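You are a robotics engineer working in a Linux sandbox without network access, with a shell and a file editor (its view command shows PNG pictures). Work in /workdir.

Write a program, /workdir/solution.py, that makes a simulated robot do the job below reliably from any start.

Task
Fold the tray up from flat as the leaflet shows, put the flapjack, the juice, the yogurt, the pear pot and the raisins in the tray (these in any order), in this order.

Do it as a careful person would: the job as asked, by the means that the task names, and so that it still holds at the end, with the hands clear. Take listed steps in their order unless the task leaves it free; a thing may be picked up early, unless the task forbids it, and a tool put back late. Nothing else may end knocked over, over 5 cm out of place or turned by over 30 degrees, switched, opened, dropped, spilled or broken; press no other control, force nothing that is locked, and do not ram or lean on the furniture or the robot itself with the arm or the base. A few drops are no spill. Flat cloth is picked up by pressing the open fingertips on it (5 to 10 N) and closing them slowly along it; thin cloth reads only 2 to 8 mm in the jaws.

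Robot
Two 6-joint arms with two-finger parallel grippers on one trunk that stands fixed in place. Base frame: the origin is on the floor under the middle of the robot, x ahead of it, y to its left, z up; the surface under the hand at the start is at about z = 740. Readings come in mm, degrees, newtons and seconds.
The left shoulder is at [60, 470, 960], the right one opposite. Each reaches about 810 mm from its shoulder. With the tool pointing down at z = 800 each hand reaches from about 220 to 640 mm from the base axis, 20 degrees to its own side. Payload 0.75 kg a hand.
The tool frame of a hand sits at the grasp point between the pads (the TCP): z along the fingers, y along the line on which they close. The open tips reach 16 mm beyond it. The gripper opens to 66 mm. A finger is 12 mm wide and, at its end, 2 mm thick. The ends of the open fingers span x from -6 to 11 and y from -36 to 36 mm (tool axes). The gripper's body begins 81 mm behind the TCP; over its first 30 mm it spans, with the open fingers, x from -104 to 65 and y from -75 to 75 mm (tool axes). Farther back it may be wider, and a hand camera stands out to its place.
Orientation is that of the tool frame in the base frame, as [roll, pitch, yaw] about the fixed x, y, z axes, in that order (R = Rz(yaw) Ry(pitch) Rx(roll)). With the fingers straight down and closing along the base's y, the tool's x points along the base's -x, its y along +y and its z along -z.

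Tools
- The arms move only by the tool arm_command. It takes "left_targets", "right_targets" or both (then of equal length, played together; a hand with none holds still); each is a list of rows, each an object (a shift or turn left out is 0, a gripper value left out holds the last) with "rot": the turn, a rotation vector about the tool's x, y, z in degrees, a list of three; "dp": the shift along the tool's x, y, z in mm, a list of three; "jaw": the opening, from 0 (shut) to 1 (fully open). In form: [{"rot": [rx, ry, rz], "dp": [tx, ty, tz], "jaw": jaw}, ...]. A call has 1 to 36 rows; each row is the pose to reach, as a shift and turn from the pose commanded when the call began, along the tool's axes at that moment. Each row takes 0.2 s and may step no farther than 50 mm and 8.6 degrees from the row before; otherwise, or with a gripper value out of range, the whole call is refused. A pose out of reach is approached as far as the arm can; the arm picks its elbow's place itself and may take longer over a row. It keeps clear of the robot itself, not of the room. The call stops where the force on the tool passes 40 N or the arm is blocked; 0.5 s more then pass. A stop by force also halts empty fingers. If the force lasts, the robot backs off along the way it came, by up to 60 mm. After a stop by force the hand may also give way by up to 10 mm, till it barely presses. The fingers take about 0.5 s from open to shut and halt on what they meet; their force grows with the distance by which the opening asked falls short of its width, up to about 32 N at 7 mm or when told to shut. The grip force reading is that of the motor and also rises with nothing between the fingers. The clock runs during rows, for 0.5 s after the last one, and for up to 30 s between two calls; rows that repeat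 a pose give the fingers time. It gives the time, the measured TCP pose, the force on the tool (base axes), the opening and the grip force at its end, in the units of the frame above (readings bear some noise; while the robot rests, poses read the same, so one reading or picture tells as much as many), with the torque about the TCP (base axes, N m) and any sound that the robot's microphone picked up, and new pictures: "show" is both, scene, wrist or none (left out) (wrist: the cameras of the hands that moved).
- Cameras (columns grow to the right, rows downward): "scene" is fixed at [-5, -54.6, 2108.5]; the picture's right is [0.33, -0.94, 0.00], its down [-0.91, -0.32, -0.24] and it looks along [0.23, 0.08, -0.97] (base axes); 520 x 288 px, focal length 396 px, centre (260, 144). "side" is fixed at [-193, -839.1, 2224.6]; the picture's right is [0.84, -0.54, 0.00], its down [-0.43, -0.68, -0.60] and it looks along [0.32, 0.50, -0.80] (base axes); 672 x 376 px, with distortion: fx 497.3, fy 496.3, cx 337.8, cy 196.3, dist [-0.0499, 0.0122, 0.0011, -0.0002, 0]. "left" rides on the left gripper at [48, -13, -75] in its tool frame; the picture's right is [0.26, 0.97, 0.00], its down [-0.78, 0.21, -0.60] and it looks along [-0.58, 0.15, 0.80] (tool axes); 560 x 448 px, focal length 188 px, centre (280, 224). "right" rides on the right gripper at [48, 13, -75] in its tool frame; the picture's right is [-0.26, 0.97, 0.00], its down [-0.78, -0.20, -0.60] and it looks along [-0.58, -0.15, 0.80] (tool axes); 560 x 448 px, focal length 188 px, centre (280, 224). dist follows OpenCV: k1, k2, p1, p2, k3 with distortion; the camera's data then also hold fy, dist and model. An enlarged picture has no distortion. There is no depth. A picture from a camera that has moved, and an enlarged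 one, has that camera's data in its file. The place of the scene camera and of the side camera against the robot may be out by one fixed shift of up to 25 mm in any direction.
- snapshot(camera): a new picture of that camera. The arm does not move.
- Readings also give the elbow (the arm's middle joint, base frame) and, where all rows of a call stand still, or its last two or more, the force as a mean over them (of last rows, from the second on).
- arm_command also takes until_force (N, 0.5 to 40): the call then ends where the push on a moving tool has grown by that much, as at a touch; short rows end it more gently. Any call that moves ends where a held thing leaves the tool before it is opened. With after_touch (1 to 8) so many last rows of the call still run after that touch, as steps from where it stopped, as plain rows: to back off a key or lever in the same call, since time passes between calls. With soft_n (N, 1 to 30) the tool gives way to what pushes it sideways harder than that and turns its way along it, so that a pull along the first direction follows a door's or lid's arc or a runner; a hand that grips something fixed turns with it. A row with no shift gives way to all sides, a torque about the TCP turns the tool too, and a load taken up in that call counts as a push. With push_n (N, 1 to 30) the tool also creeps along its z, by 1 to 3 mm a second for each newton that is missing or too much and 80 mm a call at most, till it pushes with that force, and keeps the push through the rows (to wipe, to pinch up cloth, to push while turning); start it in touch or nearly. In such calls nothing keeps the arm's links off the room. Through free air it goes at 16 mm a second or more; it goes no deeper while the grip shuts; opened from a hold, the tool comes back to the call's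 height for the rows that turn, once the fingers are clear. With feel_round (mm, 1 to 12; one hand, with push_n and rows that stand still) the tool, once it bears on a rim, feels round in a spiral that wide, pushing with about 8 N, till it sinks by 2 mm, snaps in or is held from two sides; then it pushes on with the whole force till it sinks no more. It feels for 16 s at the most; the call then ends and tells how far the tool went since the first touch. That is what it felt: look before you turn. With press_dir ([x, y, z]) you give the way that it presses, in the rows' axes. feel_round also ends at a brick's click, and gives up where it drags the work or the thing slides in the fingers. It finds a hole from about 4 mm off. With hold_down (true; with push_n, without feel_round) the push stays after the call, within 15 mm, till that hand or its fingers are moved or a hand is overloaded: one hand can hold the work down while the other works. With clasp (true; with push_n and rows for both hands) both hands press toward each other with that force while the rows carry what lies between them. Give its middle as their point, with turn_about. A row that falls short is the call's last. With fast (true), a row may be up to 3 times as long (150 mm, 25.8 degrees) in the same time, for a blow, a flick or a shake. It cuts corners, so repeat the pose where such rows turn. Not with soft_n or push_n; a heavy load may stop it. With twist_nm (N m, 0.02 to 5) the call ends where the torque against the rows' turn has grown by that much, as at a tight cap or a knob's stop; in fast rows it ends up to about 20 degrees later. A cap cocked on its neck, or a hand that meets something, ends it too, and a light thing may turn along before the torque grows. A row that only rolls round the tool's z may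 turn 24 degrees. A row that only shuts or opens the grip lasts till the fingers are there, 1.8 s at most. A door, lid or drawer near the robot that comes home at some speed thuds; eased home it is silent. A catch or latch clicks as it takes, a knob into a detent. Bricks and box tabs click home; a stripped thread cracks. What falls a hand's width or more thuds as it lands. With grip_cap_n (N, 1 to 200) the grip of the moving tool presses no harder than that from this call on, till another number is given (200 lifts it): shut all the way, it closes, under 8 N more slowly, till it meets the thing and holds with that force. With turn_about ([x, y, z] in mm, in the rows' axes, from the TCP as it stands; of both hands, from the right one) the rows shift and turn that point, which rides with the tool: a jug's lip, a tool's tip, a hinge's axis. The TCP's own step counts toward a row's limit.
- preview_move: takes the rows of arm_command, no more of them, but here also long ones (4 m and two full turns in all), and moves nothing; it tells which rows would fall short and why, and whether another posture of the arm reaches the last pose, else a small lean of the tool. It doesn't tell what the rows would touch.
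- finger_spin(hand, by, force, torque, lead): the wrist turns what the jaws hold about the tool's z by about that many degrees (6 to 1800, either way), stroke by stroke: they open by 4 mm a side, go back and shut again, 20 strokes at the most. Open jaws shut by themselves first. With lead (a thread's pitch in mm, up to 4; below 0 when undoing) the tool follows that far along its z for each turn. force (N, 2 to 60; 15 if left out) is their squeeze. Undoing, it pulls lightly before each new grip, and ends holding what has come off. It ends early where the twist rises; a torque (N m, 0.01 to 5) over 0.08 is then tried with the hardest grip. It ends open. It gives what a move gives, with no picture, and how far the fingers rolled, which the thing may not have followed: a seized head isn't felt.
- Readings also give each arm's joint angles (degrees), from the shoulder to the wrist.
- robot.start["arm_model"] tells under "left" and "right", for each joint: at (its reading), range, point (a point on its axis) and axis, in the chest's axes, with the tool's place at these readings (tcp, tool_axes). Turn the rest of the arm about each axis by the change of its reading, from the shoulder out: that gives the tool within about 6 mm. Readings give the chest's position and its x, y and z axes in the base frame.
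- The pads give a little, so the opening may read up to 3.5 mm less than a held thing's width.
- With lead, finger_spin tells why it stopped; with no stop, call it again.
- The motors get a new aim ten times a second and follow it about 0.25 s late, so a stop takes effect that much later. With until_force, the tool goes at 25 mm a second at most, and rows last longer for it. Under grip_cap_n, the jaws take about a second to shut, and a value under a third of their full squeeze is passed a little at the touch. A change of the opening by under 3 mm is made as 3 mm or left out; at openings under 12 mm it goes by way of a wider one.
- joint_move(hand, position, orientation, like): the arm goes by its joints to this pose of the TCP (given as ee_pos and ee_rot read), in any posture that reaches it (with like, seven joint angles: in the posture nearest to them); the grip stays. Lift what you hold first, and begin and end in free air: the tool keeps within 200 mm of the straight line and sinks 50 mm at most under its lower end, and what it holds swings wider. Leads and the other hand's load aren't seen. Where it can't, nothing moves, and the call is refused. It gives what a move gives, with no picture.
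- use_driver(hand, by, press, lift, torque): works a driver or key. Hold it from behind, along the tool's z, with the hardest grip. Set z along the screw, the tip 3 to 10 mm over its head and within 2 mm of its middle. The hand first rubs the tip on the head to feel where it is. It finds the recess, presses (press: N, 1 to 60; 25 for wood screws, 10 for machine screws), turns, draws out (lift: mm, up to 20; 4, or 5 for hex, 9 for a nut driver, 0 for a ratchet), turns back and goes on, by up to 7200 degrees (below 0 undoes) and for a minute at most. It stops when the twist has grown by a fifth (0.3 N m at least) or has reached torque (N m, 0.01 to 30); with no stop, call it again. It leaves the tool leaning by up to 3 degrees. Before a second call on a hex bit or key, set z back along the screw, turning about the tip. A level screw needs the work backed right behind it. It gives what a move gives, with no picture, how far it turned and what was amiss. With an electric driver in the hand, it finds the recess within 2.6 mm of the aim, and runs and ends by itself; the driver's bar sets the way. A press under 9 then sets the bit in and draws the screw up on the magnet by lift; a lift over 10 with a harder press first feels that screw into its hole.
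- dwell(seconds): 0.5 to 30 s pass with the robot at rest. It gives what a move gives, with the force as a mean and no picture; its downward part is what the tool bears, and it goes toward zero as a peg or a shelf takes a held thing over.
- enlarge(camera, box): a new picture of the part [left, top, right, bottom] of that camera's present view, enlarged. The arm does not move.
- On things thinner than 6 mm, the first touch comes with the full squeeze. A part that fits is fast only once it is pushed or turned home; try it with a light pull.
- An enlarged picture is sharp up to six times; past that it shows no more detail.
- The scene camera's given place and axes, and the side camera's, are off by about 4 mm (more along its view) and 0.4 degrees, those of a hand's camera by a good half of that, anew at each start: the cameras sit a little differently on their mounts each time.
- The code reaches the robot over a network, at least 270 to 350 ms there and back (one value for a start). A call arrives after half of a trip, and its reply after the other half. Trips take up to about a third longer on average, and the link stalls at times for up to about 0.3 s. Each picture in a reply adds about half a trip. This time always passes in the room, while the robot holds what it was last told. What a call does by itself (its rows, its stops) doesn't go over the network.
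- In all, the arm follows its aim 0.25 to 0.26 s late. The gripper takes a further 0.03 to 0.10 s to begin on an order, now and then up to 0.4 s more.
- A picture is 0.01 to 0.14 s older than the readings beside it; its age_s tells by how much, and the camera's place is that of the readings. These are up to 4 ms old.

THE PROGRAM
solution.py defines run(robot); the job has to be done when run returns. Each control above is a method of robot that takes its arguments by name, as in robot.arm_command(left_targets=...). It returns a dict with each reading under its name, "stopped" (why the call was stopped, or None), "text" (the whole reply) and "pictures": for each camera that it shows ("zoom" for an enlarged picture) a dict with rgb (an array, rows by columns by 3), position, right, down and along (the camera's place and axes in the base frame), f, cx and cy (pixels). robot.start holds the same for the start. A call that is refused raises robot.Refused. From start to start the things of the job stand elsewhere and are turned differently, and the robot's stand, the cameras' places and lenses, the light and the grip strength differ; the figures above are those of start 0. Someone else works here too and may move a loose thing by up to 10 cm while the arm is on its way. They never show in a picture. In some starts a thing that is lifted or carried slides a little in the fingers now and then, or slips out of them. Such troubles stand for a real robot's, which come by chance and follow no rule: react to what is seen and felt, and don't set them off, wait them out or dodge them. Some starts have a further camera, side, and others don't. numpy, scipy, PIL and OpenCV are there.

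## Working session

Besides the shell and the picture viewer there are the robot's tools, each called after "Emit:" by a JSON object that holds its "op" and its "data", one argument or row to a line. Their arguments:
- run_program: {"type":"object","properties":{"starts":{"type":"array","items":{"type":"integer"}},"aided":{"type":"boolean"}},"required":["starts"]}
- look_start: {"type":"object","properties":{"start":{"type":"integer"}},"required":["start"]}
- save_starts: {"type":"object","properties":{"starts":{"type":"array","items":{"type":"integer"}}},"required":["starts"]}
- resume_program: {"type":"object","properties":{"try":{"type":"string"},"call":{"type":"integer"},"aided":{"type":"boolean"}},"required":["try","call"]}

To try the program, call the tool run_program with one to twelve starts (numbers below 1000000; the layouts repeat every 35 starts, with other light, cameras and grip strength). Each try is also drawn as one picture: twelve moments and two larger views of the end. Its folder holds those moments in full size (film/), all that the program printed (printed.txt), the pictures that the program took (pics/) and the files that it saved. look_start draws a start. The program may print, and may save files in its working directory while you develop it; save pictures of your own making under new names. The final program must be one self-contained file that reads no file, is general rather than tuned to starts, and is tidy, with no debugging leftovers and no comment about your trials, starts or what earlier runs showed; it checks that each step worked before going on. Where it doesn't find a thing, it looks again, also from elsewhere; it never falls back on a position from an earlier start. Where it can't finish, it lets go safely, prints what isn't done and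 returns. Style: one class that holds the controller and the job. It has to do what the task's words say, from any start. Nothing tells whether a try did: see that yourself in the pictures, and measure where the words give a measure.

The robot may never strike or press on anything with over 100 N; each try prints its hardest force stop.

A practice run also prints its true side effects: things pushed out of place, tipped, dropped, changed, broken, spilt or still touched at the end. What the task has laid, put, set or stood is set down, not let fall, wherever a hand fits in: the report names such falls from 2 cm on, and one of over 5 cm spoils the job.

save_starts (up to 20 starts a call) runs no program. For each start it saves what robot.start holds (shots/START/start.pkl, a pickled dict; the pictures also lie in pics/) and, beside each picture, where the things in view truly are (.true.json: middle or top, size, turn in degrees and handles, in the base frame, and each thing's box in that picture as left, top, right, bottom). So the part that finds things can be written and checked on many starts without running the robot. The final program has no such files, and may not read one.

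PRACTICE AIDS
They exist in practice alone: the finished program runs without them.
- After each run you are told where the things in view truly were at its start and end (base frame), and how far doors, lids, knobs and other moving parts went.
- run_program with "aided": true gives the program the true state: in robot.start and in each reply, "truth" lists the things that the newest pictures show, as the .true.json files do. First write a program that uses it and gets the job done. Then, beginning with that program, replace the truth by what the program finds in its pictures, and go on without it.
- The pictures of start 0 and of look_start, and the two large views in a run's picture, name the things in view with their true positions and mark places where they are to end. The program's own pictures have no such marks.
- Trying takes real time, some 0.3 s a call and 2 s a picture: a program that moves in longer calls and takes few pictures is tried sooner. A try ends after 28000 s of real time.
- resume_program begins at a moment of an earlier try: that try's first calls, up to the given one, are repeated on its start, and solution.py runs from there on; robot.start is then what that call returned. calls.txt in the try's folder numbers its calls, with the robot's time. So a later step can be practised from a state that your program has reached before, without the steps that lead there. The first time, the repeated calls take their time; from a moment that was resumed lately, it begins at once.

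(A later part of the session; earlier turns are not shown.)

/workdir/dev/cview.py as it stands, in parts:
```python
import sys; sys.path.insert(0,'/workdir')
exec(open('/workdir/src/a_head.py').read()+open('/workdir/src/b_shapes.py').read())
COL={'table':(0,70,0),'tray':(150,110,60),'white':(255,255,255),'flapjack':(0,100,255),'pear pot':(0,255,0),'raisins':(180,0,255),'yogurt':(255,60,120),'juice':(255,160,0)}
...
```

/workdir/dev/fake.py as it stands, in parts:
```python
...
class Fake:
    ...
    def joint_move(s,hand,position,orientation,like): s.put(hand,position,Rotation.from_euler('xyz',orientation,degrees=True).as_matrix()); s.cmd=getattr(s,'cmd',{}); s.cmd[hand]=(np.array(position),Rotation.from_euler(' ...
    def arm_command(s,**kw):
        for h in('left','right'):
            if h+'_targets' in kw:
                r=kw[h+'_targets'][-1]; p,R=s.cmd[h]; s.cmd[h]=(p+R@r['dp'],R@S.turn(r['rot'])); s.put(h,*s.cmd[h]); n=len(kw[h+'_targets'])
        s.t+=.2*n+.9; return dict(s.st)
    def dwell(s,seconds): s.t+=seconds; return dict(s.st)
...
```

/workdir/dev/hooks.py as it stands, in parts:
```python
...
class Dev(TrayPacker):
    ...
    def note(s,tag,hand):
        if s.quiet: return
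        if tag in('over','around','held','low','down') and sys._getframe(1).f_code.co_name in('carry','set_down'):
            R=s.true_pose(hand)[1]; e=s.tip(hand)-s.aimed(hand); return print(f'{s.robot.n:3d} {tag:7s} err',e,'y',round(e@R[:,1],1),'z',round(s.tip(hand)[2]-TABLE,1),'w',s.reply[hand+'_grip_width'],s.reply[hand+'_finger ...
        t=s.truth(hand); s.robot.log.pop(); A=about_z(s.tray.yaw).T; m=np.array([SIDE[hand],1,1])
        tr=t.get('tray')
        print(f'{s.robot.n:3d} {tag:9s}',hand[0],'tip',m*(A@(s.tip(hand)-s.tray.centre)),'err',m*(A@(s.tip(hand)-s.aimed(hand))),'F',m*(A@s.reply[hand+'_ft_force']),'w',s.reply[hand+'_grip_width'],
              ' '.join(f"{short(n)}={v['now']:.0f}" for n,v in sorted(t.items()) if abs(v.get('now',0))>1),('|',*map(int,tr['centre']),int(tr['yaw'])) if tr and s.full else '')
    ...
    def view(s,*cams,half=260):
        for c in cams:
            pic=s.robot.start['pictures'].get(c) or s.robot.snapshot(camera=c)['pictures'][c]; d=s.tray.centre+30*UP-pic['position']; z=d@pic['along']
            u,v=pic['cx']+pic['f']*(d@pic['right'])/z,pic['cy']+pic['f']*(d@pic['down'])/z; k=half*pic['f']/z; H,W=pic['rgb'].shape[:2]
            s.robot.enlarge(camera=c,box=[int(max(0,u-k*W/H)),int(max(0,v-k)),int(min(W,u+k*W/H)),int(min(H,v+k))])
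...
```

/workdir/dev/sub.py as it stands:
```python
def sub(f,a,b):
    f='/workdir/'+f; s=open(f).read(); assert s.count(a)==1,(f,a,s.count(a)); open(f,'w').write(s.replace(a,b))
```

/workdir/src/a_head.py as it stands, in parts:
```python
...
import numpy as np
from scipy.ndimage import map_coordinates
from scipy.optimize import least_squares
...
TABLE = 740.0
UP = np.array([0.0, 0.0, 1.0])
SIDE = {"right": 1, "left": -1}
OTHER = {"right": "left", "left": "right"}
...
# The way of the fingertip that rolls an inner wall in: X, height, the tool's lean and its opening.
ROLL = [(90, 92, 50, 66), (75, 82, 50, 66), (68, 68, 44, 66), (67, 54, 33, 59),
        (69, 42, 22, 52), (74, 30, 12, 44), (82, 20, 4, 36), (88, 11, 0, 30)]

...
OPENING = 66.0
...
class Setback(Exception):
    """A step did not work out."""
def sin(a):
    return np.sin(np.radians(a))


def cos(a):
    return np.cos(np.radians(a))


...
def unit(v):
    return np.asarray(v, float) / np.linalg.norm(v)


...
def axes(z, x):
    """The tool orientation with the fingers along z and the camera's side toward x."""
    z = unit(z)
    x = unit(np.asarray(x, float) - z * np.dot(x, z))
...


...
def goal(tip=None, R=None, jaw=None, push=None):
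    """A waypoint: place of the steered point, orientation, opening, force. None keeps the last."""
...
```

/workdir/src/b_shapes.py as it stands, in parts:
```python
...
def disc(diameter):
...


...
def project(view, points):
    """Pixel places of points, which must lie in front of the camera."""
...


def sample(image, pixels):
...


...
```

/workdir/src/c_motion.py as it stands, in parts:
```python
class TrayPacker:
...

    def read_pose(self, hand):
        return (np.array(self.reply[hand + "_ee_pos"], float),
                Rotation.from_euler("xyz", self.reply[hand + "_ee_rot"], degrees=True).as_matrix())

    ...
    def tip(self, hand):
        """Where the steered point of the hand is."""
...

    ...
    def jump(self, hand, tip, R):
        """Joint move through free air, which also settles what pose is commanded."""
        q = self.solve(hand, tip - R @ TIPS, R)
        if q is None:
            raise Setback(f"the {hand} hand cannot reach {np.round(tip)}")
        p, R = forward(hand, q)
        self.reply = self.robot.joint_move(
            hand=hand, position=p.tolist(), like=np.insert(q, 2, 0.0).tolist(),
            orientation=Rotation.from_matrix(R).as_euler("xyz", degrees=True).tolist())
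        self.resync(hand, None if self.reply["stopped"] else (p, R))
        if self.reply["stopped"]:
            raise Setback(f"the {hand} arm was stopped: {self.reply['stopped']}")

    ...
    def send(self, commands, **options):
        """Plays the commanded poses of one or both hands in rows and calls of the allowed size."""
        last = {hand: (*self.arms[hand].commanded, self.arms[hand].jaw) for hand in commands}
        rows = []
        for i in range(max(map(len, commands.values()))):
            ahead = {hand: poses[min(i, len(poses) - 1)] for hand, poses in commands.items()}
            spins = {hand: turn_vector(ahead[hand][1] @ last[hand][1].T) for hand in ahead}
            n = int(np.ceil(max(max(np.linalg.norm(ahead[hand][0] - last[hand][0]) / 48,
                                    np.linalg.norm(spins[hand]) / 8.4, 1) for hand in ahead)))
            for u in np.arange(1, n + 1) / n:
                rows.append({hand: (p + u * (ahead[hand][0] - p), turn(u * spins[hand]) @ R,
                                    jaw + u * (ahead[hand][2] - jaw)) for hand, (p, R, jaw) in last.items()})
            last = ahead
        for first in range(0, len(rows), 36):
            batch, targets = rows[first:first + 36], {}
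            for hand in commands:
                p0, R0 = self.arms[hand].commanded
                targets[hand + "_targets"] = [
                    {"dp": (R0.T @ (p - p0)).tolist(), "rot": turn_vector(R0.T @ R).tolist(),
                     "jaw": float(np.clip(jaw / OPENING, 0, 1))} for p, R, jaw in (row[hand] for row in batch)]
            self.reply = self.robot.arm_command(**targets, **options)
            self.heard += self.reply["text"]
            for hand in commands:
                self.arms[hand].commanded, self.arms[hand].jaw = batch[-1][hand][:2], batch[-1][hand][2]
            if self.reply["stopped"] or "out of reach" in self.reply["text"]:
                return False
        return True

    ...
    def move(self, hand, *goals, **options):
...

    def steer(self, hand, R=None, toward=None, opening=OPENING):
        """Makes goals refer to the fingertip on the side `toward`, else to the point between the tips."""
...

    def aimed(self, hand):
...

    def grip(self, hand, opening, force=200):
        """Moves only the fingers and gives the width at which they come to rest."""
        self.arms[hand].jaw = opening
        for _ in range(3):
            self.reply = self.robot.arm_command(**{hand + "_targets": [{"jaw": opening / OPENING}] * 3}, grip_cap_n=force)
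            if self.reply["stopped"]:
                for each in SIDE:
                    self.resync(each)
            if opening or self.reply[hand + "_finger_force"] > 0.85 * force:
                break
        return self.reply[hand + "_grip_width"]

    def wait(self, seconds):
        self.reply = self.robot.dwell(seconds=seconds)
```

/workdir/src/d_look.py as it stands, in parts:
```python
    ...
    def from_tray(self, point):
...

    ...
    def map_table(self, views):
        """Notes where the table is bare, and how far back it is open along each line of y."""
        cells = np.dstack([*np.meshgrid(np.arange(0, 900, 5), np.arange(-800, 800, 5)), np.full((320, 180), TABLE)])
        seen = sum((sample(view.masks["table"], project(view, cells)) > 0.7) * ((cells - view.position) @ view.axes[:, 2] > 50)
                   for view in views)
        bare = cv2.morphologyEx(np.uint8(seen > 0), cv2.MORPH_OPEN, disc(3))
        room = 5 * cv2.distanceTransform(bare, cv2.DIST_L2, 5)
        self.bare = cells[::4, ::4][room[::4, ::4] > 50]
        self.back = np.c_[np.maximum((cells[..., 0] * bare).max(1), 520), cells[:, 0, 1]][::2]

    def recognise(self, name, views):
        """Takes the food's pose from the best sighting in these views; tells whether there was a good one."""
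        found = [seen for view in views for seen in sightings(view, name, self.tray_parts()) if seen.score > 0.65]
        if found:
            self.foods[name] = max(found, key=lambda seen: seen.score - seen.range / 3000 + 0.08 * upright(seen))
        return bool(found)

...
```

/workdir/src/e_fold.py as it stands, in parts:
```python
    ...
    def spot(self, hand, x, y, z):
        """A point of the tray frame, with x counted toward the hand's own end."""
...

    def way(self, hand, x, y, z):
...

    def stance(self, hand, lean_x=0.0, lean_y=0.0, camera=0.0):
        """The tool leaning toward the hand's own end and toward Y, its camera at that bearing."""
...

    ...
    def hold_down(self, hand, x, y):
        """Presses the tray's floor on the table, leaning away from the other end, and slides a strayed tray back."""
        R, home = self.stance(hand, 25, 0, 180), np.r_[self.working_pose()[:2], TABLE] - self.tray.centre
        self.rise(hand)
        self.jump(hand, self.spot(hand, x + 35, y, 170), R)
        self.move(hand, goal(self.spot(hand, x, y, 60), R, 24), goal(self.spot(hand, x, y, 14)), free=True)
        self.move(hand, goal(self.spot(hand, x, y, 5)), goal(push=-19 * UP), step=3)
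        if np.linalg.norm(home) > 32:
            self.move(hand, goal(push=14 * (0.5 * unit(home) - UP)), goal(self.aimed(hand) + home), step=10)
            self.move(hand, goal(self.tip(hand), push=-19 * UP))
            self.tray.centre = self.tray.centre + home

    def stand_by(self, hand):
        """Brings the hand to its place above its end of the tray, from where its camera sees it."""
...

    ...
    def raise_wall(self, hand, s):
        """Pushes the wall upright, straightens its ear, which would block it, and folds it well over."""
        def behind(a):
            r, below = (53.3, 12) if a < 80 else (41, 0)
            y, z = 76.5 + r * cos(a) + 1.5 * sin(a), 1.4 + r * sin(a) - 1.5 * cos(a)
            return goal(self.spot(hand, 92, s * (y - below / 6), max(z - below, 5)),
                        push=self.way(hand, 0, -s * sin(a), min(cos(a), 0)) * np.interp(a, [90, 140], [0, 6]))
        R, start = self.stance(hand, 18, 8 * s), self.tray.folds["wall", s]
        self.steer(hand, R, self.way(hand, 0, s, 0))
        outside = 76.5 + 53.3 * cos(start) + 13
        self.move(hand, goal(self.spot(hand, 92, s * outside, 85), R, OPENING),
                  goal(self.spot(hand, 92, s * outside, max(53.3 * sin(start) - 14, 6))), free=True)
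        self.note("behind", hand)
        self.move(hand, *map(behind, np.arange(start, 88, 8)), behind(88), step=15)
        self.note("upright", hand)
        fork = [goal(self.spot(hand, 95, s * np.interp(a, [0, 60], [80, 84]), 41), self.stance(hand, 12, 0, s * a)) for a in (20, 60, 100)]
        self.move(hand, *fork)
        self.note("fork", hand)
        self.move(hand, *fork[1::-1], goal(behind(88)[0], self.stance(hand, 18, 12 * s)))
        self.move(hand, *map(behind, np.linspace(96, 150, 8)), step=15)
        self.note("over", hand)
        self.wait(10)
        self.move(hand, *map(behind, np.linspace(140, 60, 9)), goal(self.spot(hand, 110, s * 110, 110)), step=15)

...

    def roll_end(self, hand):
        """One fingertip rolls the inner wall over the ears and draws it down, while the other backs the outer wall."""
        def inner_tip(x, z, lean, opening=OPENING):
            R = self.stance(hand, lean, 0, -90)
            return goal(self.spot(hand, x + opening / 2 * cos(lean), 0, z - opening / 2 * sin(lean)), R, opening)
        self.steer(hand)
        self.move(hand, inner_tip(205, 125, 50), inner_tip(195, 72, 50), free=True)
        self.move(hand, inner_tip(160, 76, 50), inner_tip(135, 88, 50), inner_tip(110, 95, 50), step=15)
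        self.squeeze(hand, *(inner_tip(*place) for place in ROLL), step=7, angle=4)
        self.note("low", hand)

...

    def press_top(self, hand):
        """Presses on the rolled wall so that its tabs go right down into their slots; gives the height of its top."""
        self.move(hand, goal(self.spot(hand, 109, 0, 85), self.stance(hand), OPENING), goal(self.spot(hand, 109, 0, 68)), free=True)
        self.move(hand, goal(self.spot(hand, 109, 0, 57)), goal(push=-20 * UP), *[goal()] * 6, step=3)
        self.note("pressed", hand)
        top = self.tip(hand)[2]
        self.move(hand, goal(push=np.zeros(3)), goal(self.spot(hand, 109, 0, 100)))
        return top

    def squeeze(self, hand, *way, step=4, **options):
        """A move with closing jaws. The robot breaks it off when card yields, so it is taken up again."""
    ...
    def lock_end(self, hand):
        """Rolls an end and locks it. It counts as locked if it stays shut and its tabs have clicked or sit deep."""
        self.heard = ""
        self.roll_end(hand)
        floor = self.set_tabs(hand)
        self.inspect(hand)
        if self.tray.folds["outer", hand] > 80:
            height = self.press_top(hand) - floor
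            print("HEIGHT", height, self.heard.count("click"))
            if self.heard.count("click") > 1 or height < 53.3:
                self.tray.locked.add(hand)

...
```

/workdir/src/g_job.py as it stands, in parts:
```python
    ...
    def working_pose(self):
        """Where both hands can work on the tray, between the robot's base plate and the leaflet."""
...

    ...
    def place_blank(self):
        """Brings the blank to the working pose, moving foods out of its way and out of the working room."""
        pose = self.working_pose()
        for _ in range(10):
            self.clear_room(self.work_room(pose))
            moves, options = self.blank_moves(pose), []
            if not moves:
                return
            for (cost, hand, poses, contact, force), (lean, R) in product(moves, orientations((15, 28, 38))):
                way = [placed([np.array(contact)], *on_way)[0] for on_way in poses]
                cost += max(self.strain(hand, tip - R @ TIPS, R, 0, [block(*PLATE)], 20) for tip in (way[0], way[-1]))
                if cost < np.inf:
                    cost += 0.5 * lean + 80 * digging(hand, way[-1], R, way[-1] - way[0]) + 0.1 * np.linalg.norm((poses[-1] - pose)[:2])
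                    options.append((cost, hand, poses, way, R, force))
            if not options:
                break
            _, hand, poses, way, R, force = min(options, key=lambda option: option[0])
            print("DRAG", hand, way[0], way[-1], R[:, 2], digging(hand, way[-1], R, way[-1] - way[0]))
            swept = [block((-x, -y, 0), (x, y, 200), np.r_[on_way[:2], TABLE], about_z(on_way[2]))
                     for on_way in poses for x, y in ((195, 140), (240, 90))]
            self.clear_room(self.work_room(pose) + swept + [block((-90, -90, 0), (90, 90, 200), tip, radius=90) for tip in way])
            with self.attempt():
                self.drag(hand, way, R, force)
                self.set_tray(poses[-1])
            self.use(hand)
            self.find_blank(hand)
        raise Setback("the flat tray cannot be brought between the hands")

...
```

View /workdir/v/a.png

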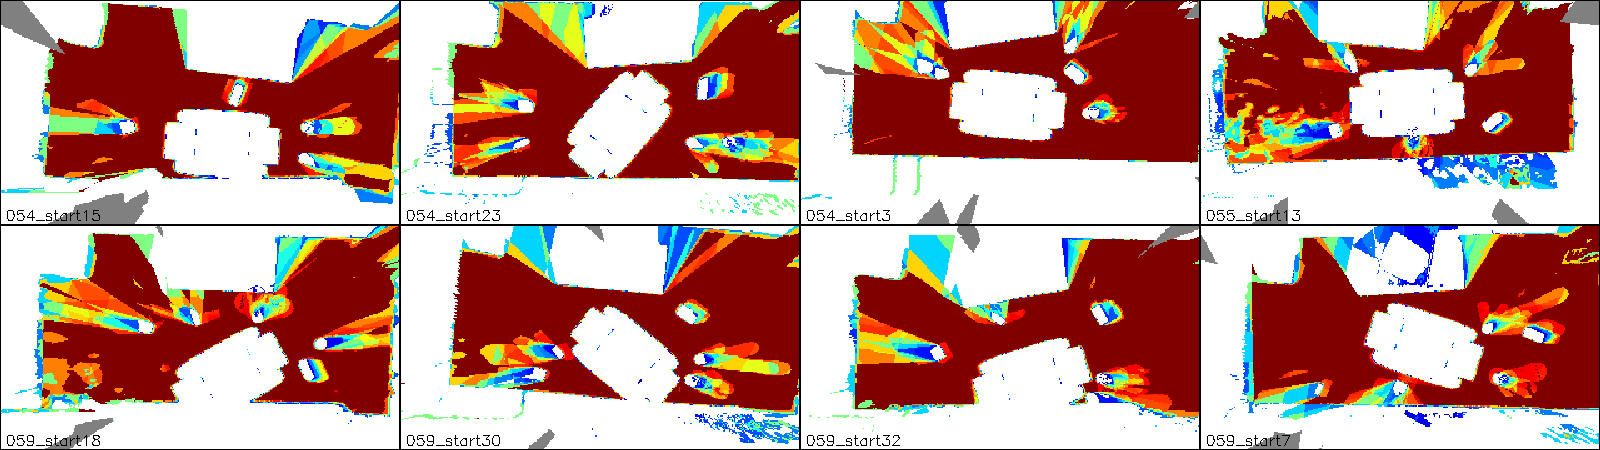

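```bash
cd /workdir && cp -r src dev/src_bak_072 && cat > /tmp/e.py <<'E'
exec(open('/workdir/dev/sub.py').read())
import re
sub('src/a_head.py',"import map_coordinates","import grey_closing, map_coordinates")
sub('src/a_head.py','''ROLL = [(90, 92, 50, 66), (75, 82, 50, 66), (68, 68, 44, 66), (67, 54, 33, 59),
        (69, 42, 22, 52), (74, 30, 12, 44), (82, 20, 4, 36), (88, 11, 0, 30)]''','''ROLL = [(99, 80, 50, 54), (83, 73, 48, 54), (75, 56, 33, 52), (72, 42, 20, 49), (74, 30, 11, 45), (81, 19, 3, 37), (88, 11, 0, 30)]''')
s=open('/workdir/src/d_look.py').read()
a=s.index('        """Notes where the table is bare'); b=s.index('    def recognise')
s=s[:a]+'''        """Notes where most views show bare table, and how far back it is open along each line of y."""
        cells = np.dstack([*np.meshgrid(np.arange(0, 900, 5), np.arange(-800, 800, 5)), np.full((320, 180), TABLE)])
        votes = sum(sample((view.masks["table"] > 0.7) - 0.4 * view.open, project(view, cells))
                    * ((cells - view.position) @ view.axes[:, 2] > 50) for view in views)
        bare = cv2.morphologyEx(np.uint8(votes > 0.7), cv2.MORPH_OPEN, disc(3))
        room = 5 * cv2.distanceTransform(bare, cv2.DIST_L2, 5)
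        self.bare = cells[::4, ::4][room[::4, ::4] > 45]
        self.back = np.c_[np.maximum(grey_closing((cells[..., 0] * bare).max(1), 41), 520), cells[:, 0, 1]][::2]

    def over_table(self, point):
        return cv2.pointPolygonTest(cv2.convexHull(np.float32(self.bare[:, :2])), tuple(point[:2]), True) > -30

'''+s[b:]
open('/workdir/src/d_look.py','w').write(s)
sub('src/g_job.py','''                    options.append((cost, hand''','''                    options.append((cost + 1000 * (not self.over_table(way[0])), hand''')
# every reply goes through one place, which keeps the sounds
sub('src/c_motion.py','''    def read_pose(self''','''    def call(self, control, **arguments):
        """Works one of the robot's controls, keeps its readings and counts the clicks that it has heard."""
        self.reply = control(**arguments)
        self.clicks += self.reply["text"].count("click")

    def read_pose(self''')
sub('src/c_motion.py','''self.reply = self.robot.joint_move(
            hand=hand, position=p.tolist(), like=np.insert(q, 2, 0.0).tolist(),
            orientation''','''self.call(self.robot.joint_move, hand=hand, position=p.tolist(), like=np.insert(q, 2, 0.0).tolist(),
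                  orientation''')
sub('src/c_motion.py','''self.reply = self.robot.arm_command(**targets, **options)
            self.heard += self.reply["text"]''','self.call(self.robot.arm_command, **targets, **options)')
sub('src/c_motion.py','self.reply = self.robot.arm_command(**{','self.call(self.robot.arm_command, **{')
sub('src/c_motion.py','self.reply = self.robot.dwell(seconds','self.call(self.robot.dwell, seconds')
sub('src/c_motion.py','self.heard = ""','self.clicks = 0')
f='src/e_fold.py'
sub(f,'np.linspace(96, 150, 8)','np.linspace(96, 153 + 3 * s, 8)')
s=open('/workdir/'+f).read()
a=s.index('    def roll_end'); b=s.index('    def press_top')
s=s[:a]+'''    def square_wall(self, hand, s):
        """Pushes the wall in until its ears lie on the floor; ears that stand higher keep the end from rolling over them."""
        R = self.stance(hand, 18, 8 * s)
        self.steer(hand, R, self.way(hand, 0, s, 0))
        self.move(hand, goal(self.spot(hand, 70, 106 * s, 130), R, OPENING), goal(self.spot(hand, 70, 106 * s, 44)), free=True)
        self.move(hand, goal(self.spot(hand, 70, 78 * s, 42)), goal(push=self.way(hand, 0, -5 * s, 0)), goal(), goal(), step=10)
        self.note("square", hand)
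        self.move(hand, goal(self.spot(hand, 70, 100 * s, 42), push=np.zeros(3)), goal(self.spot(hand, 85, 100 * s, 130)))

    def roll_end(self, hand):
        """One fingertip rolls the inner wall over the ears and draws it down, while the other backs the outer wall."""
        def inner_tip(x, z, lean=50, opening=54):
            R = self.stance(hand, lean, 0, -90)
            return goal(self.spot(hand, x + opening / 2 * cos(lean), 0, z - opening / 2 * sin(lean)), R, opening)
        self.stand_by(hand)
        self.move(hand, inner_tip(205, 125), inner_tip(195, 64), free=True)
        self.move(hand, inner_tip(155, 63), inner_tip(134, 74), inner_tip(114, 79), step=15)
        self.squeeze(hand, *(inner_tip(*place) for place in ROLL), step=4, angle=3)
        self.note("low", hand)

    def set_tabs(self, hand):
        """Pinches the rolled wall shut and bears down on it; gives the height of the floor, on which the fingers end."""
        self.squeeze(hand, goal(self.spot(hand, 109.8, 0, 12), jaw=0), goal(), goal())
        self.note("pinched", hand)
        if self.reply[hand + "_grip_width"] > 11:
            self.squeeze(hand, goal(self.tip(hand), jaw=0, push=8 * UP), goal(), goal(push=np.zeros(3)))
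            self.note("eased", hand)
        if self.reply[hand + "_grip_width"] > 11:
            raise Setback(f"the {hand} inner wall does not close")
        self.squeeze(hand, goal(self.tip(hand), push=-20 * UP), goal(), goal())
        self.squeeze(hand, goal(self.spot(hand, 109.8, 0, 4), push=-20 * UP), *[goal()] * 4, grip_cap_n=10)
        self.note("floor", hand)
        return self.tip(hand)[2]

    def press_tabs(self, hand):
        """Keeps the wall pinched, leans aside and brings it in reach of the other hand, which presses on its top."""
        other, loose = OTHER[hand], np.zeros(3)
        self.squeeze(hand, goal(self.tip(hand), jaw=20, push=loose), goal(self.spot(hand, 107, 0, 16)),
                     goal(self.spot(hand, 107, -11, 18), self.stance(hand, 0, -40, -90)))
        self.squeeze(hand, goal(self.spot(hand, 109.8, -11, 18), jaw=0), *[goal()] * 3, goal(push=-6 * UP), grip_cap_n=8)
        clear = goal(self.spot(other, 40, 54, 100), self.stance(other, 31, 0, 180))
        self.move(other, goal(push=loose), goal(self.aimed(other) + 90 * UP), clear, free=True)
        slide = np.array([0, -45 * SIDE[hand] - self.tip(hand)[1], 0])
        self.slide_tray(hand, slide)
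        top = self.spot(hand, abs(self.from_tray(self.tip(hand))[0]) - 1, 55, 58)
        down = self.way(hand, 0.35, 0.2, -0.92)
        try:
            for height in (32, 20, 12, 6):
                self.move(other, goal(top + height * UP), free=True)
            self.move(other, goal(top), goal(push=12 * down), goal(), goal(top - 3 * UP, push=29 * down), goal(), goal(), step=3)
            self.note("top", other)
            self.grip(hand, 14)
            self.grip(hand, 0, 10)
            self.note("helped", hand)
        finally:
            self.move(other, goal(push=loose), goal(top + 25 * UP), clear)
        self.slide_tray(hand, np.r_[self.working_pose()[:2], TABLE] - self.tray.centre)
        self.hold_down(other, 30, 0)

    def slide_tray(self, hand, shift):
        self.move(hand, goal(self.aimed(hand) + shift), step=10)
        self.tray.centre = self.tray.centre + shift

'''+s[b:]
open('/workdir/'+f,'w').write(s)
sub(f,'''            self.move(hand, goal(push=14 * (0.5 * unit(home) - UP)), goal(self.aimed(hand) + home), step=10)
            self.move(hand, goal(self.tip(hand), push=-19 * UP))
            self.tray.centre = self.tray.centre + home
''','''            self.move(hand, goal(push=14 * (0.5 * unit(home) - UP)))
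            self.slide_tray(hand, home)
            self.move(hand, goal(self.tip(hand), push=-19 * UP))
''')
sub(f,'''        self.heard = ""
        self.roll_end(hand)
        floor = self.set_tabs(hand)
''','''        if self.tray.folds["outer", hand] < 80:
            self.clicks = 0
        if not self.tray.locked:
            for s in (1, -1):
                self.square_wall(hand, s)
        self.roll_end(hand)
        floor = self.set_tabs(hand)
        if self.clicks < 2:
            self.press_tabs(hand)
        self.move(hand, goal(self.tip(hand), push=-3 * UP), goal(jaw=36), goal(), goal(push=np.zeros(3)),
                  goal(self.spot(hand, 109, 0, 85)), grip_cap_n=200)
''')
sub(f,'height, self.heard.count("click"))','height, self.clicks)')
sub(f,'self.heard.count("click") > 1','self.clicks > 1')
E
python3 /tmp/e.py; grep -n heard src/*.py; ls dev; grep -l FAKE dev/*; grep -h "click" runs/054_start3/dbg.txt runs/059_start32/dbg.txt
```

```text
src/c_motion.py:33:        """Works one of the robot's controls, keeps its readings and counts the clicks that it has heard."""
all.py
c1.py
c2.py
col.py
crop.py
cview.py
e1.py
e10.py
e11.py
e12.py
e13.py
e14.py
e15.py
e16.py
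e17.py
e18.py
e19.py
e2.py
e20.py
e3.py
e4.py
e5.py
e6.py
e7.py
e8.py
e9.py
f1.py
f2.py
f3.py
f4.py
f5.py
fake.py
foodeval.py
fview.py
g1.py
g2.py
g3.py
g4.py
h1.py
h2.py
hooks.py
i0.py
i1.py
i2.py
k1.py
k2.py
k3.py
kin.py
lib0.py
lib1.py
lib2.py
m1.py
mont.py
plansweep.py
plot.py
pnp0.py
rect.py
replay.py
src_bak_047
src_bak_054
src_bak_058
src_bak_072
sub.py
sweep.py
t1.py
t2.py
t3.py
t4.py
t5.py
t6.py
t7.py
t8.py
t9.py
dev/f1.py
dev/fake.py
dev/hooks.py
   !! 284 heard: click, click
   !! 343 heard: click, click
   !! 380 heard: click, click
   !! 454 heard: click, clickgrep: dev/src_bak_047: Is a directory
grep: dev/src_bak_054: Is a directory
grep: dev/src_bak_058: Is a directory
grep: dev/src_bak_072: Is a directory
```

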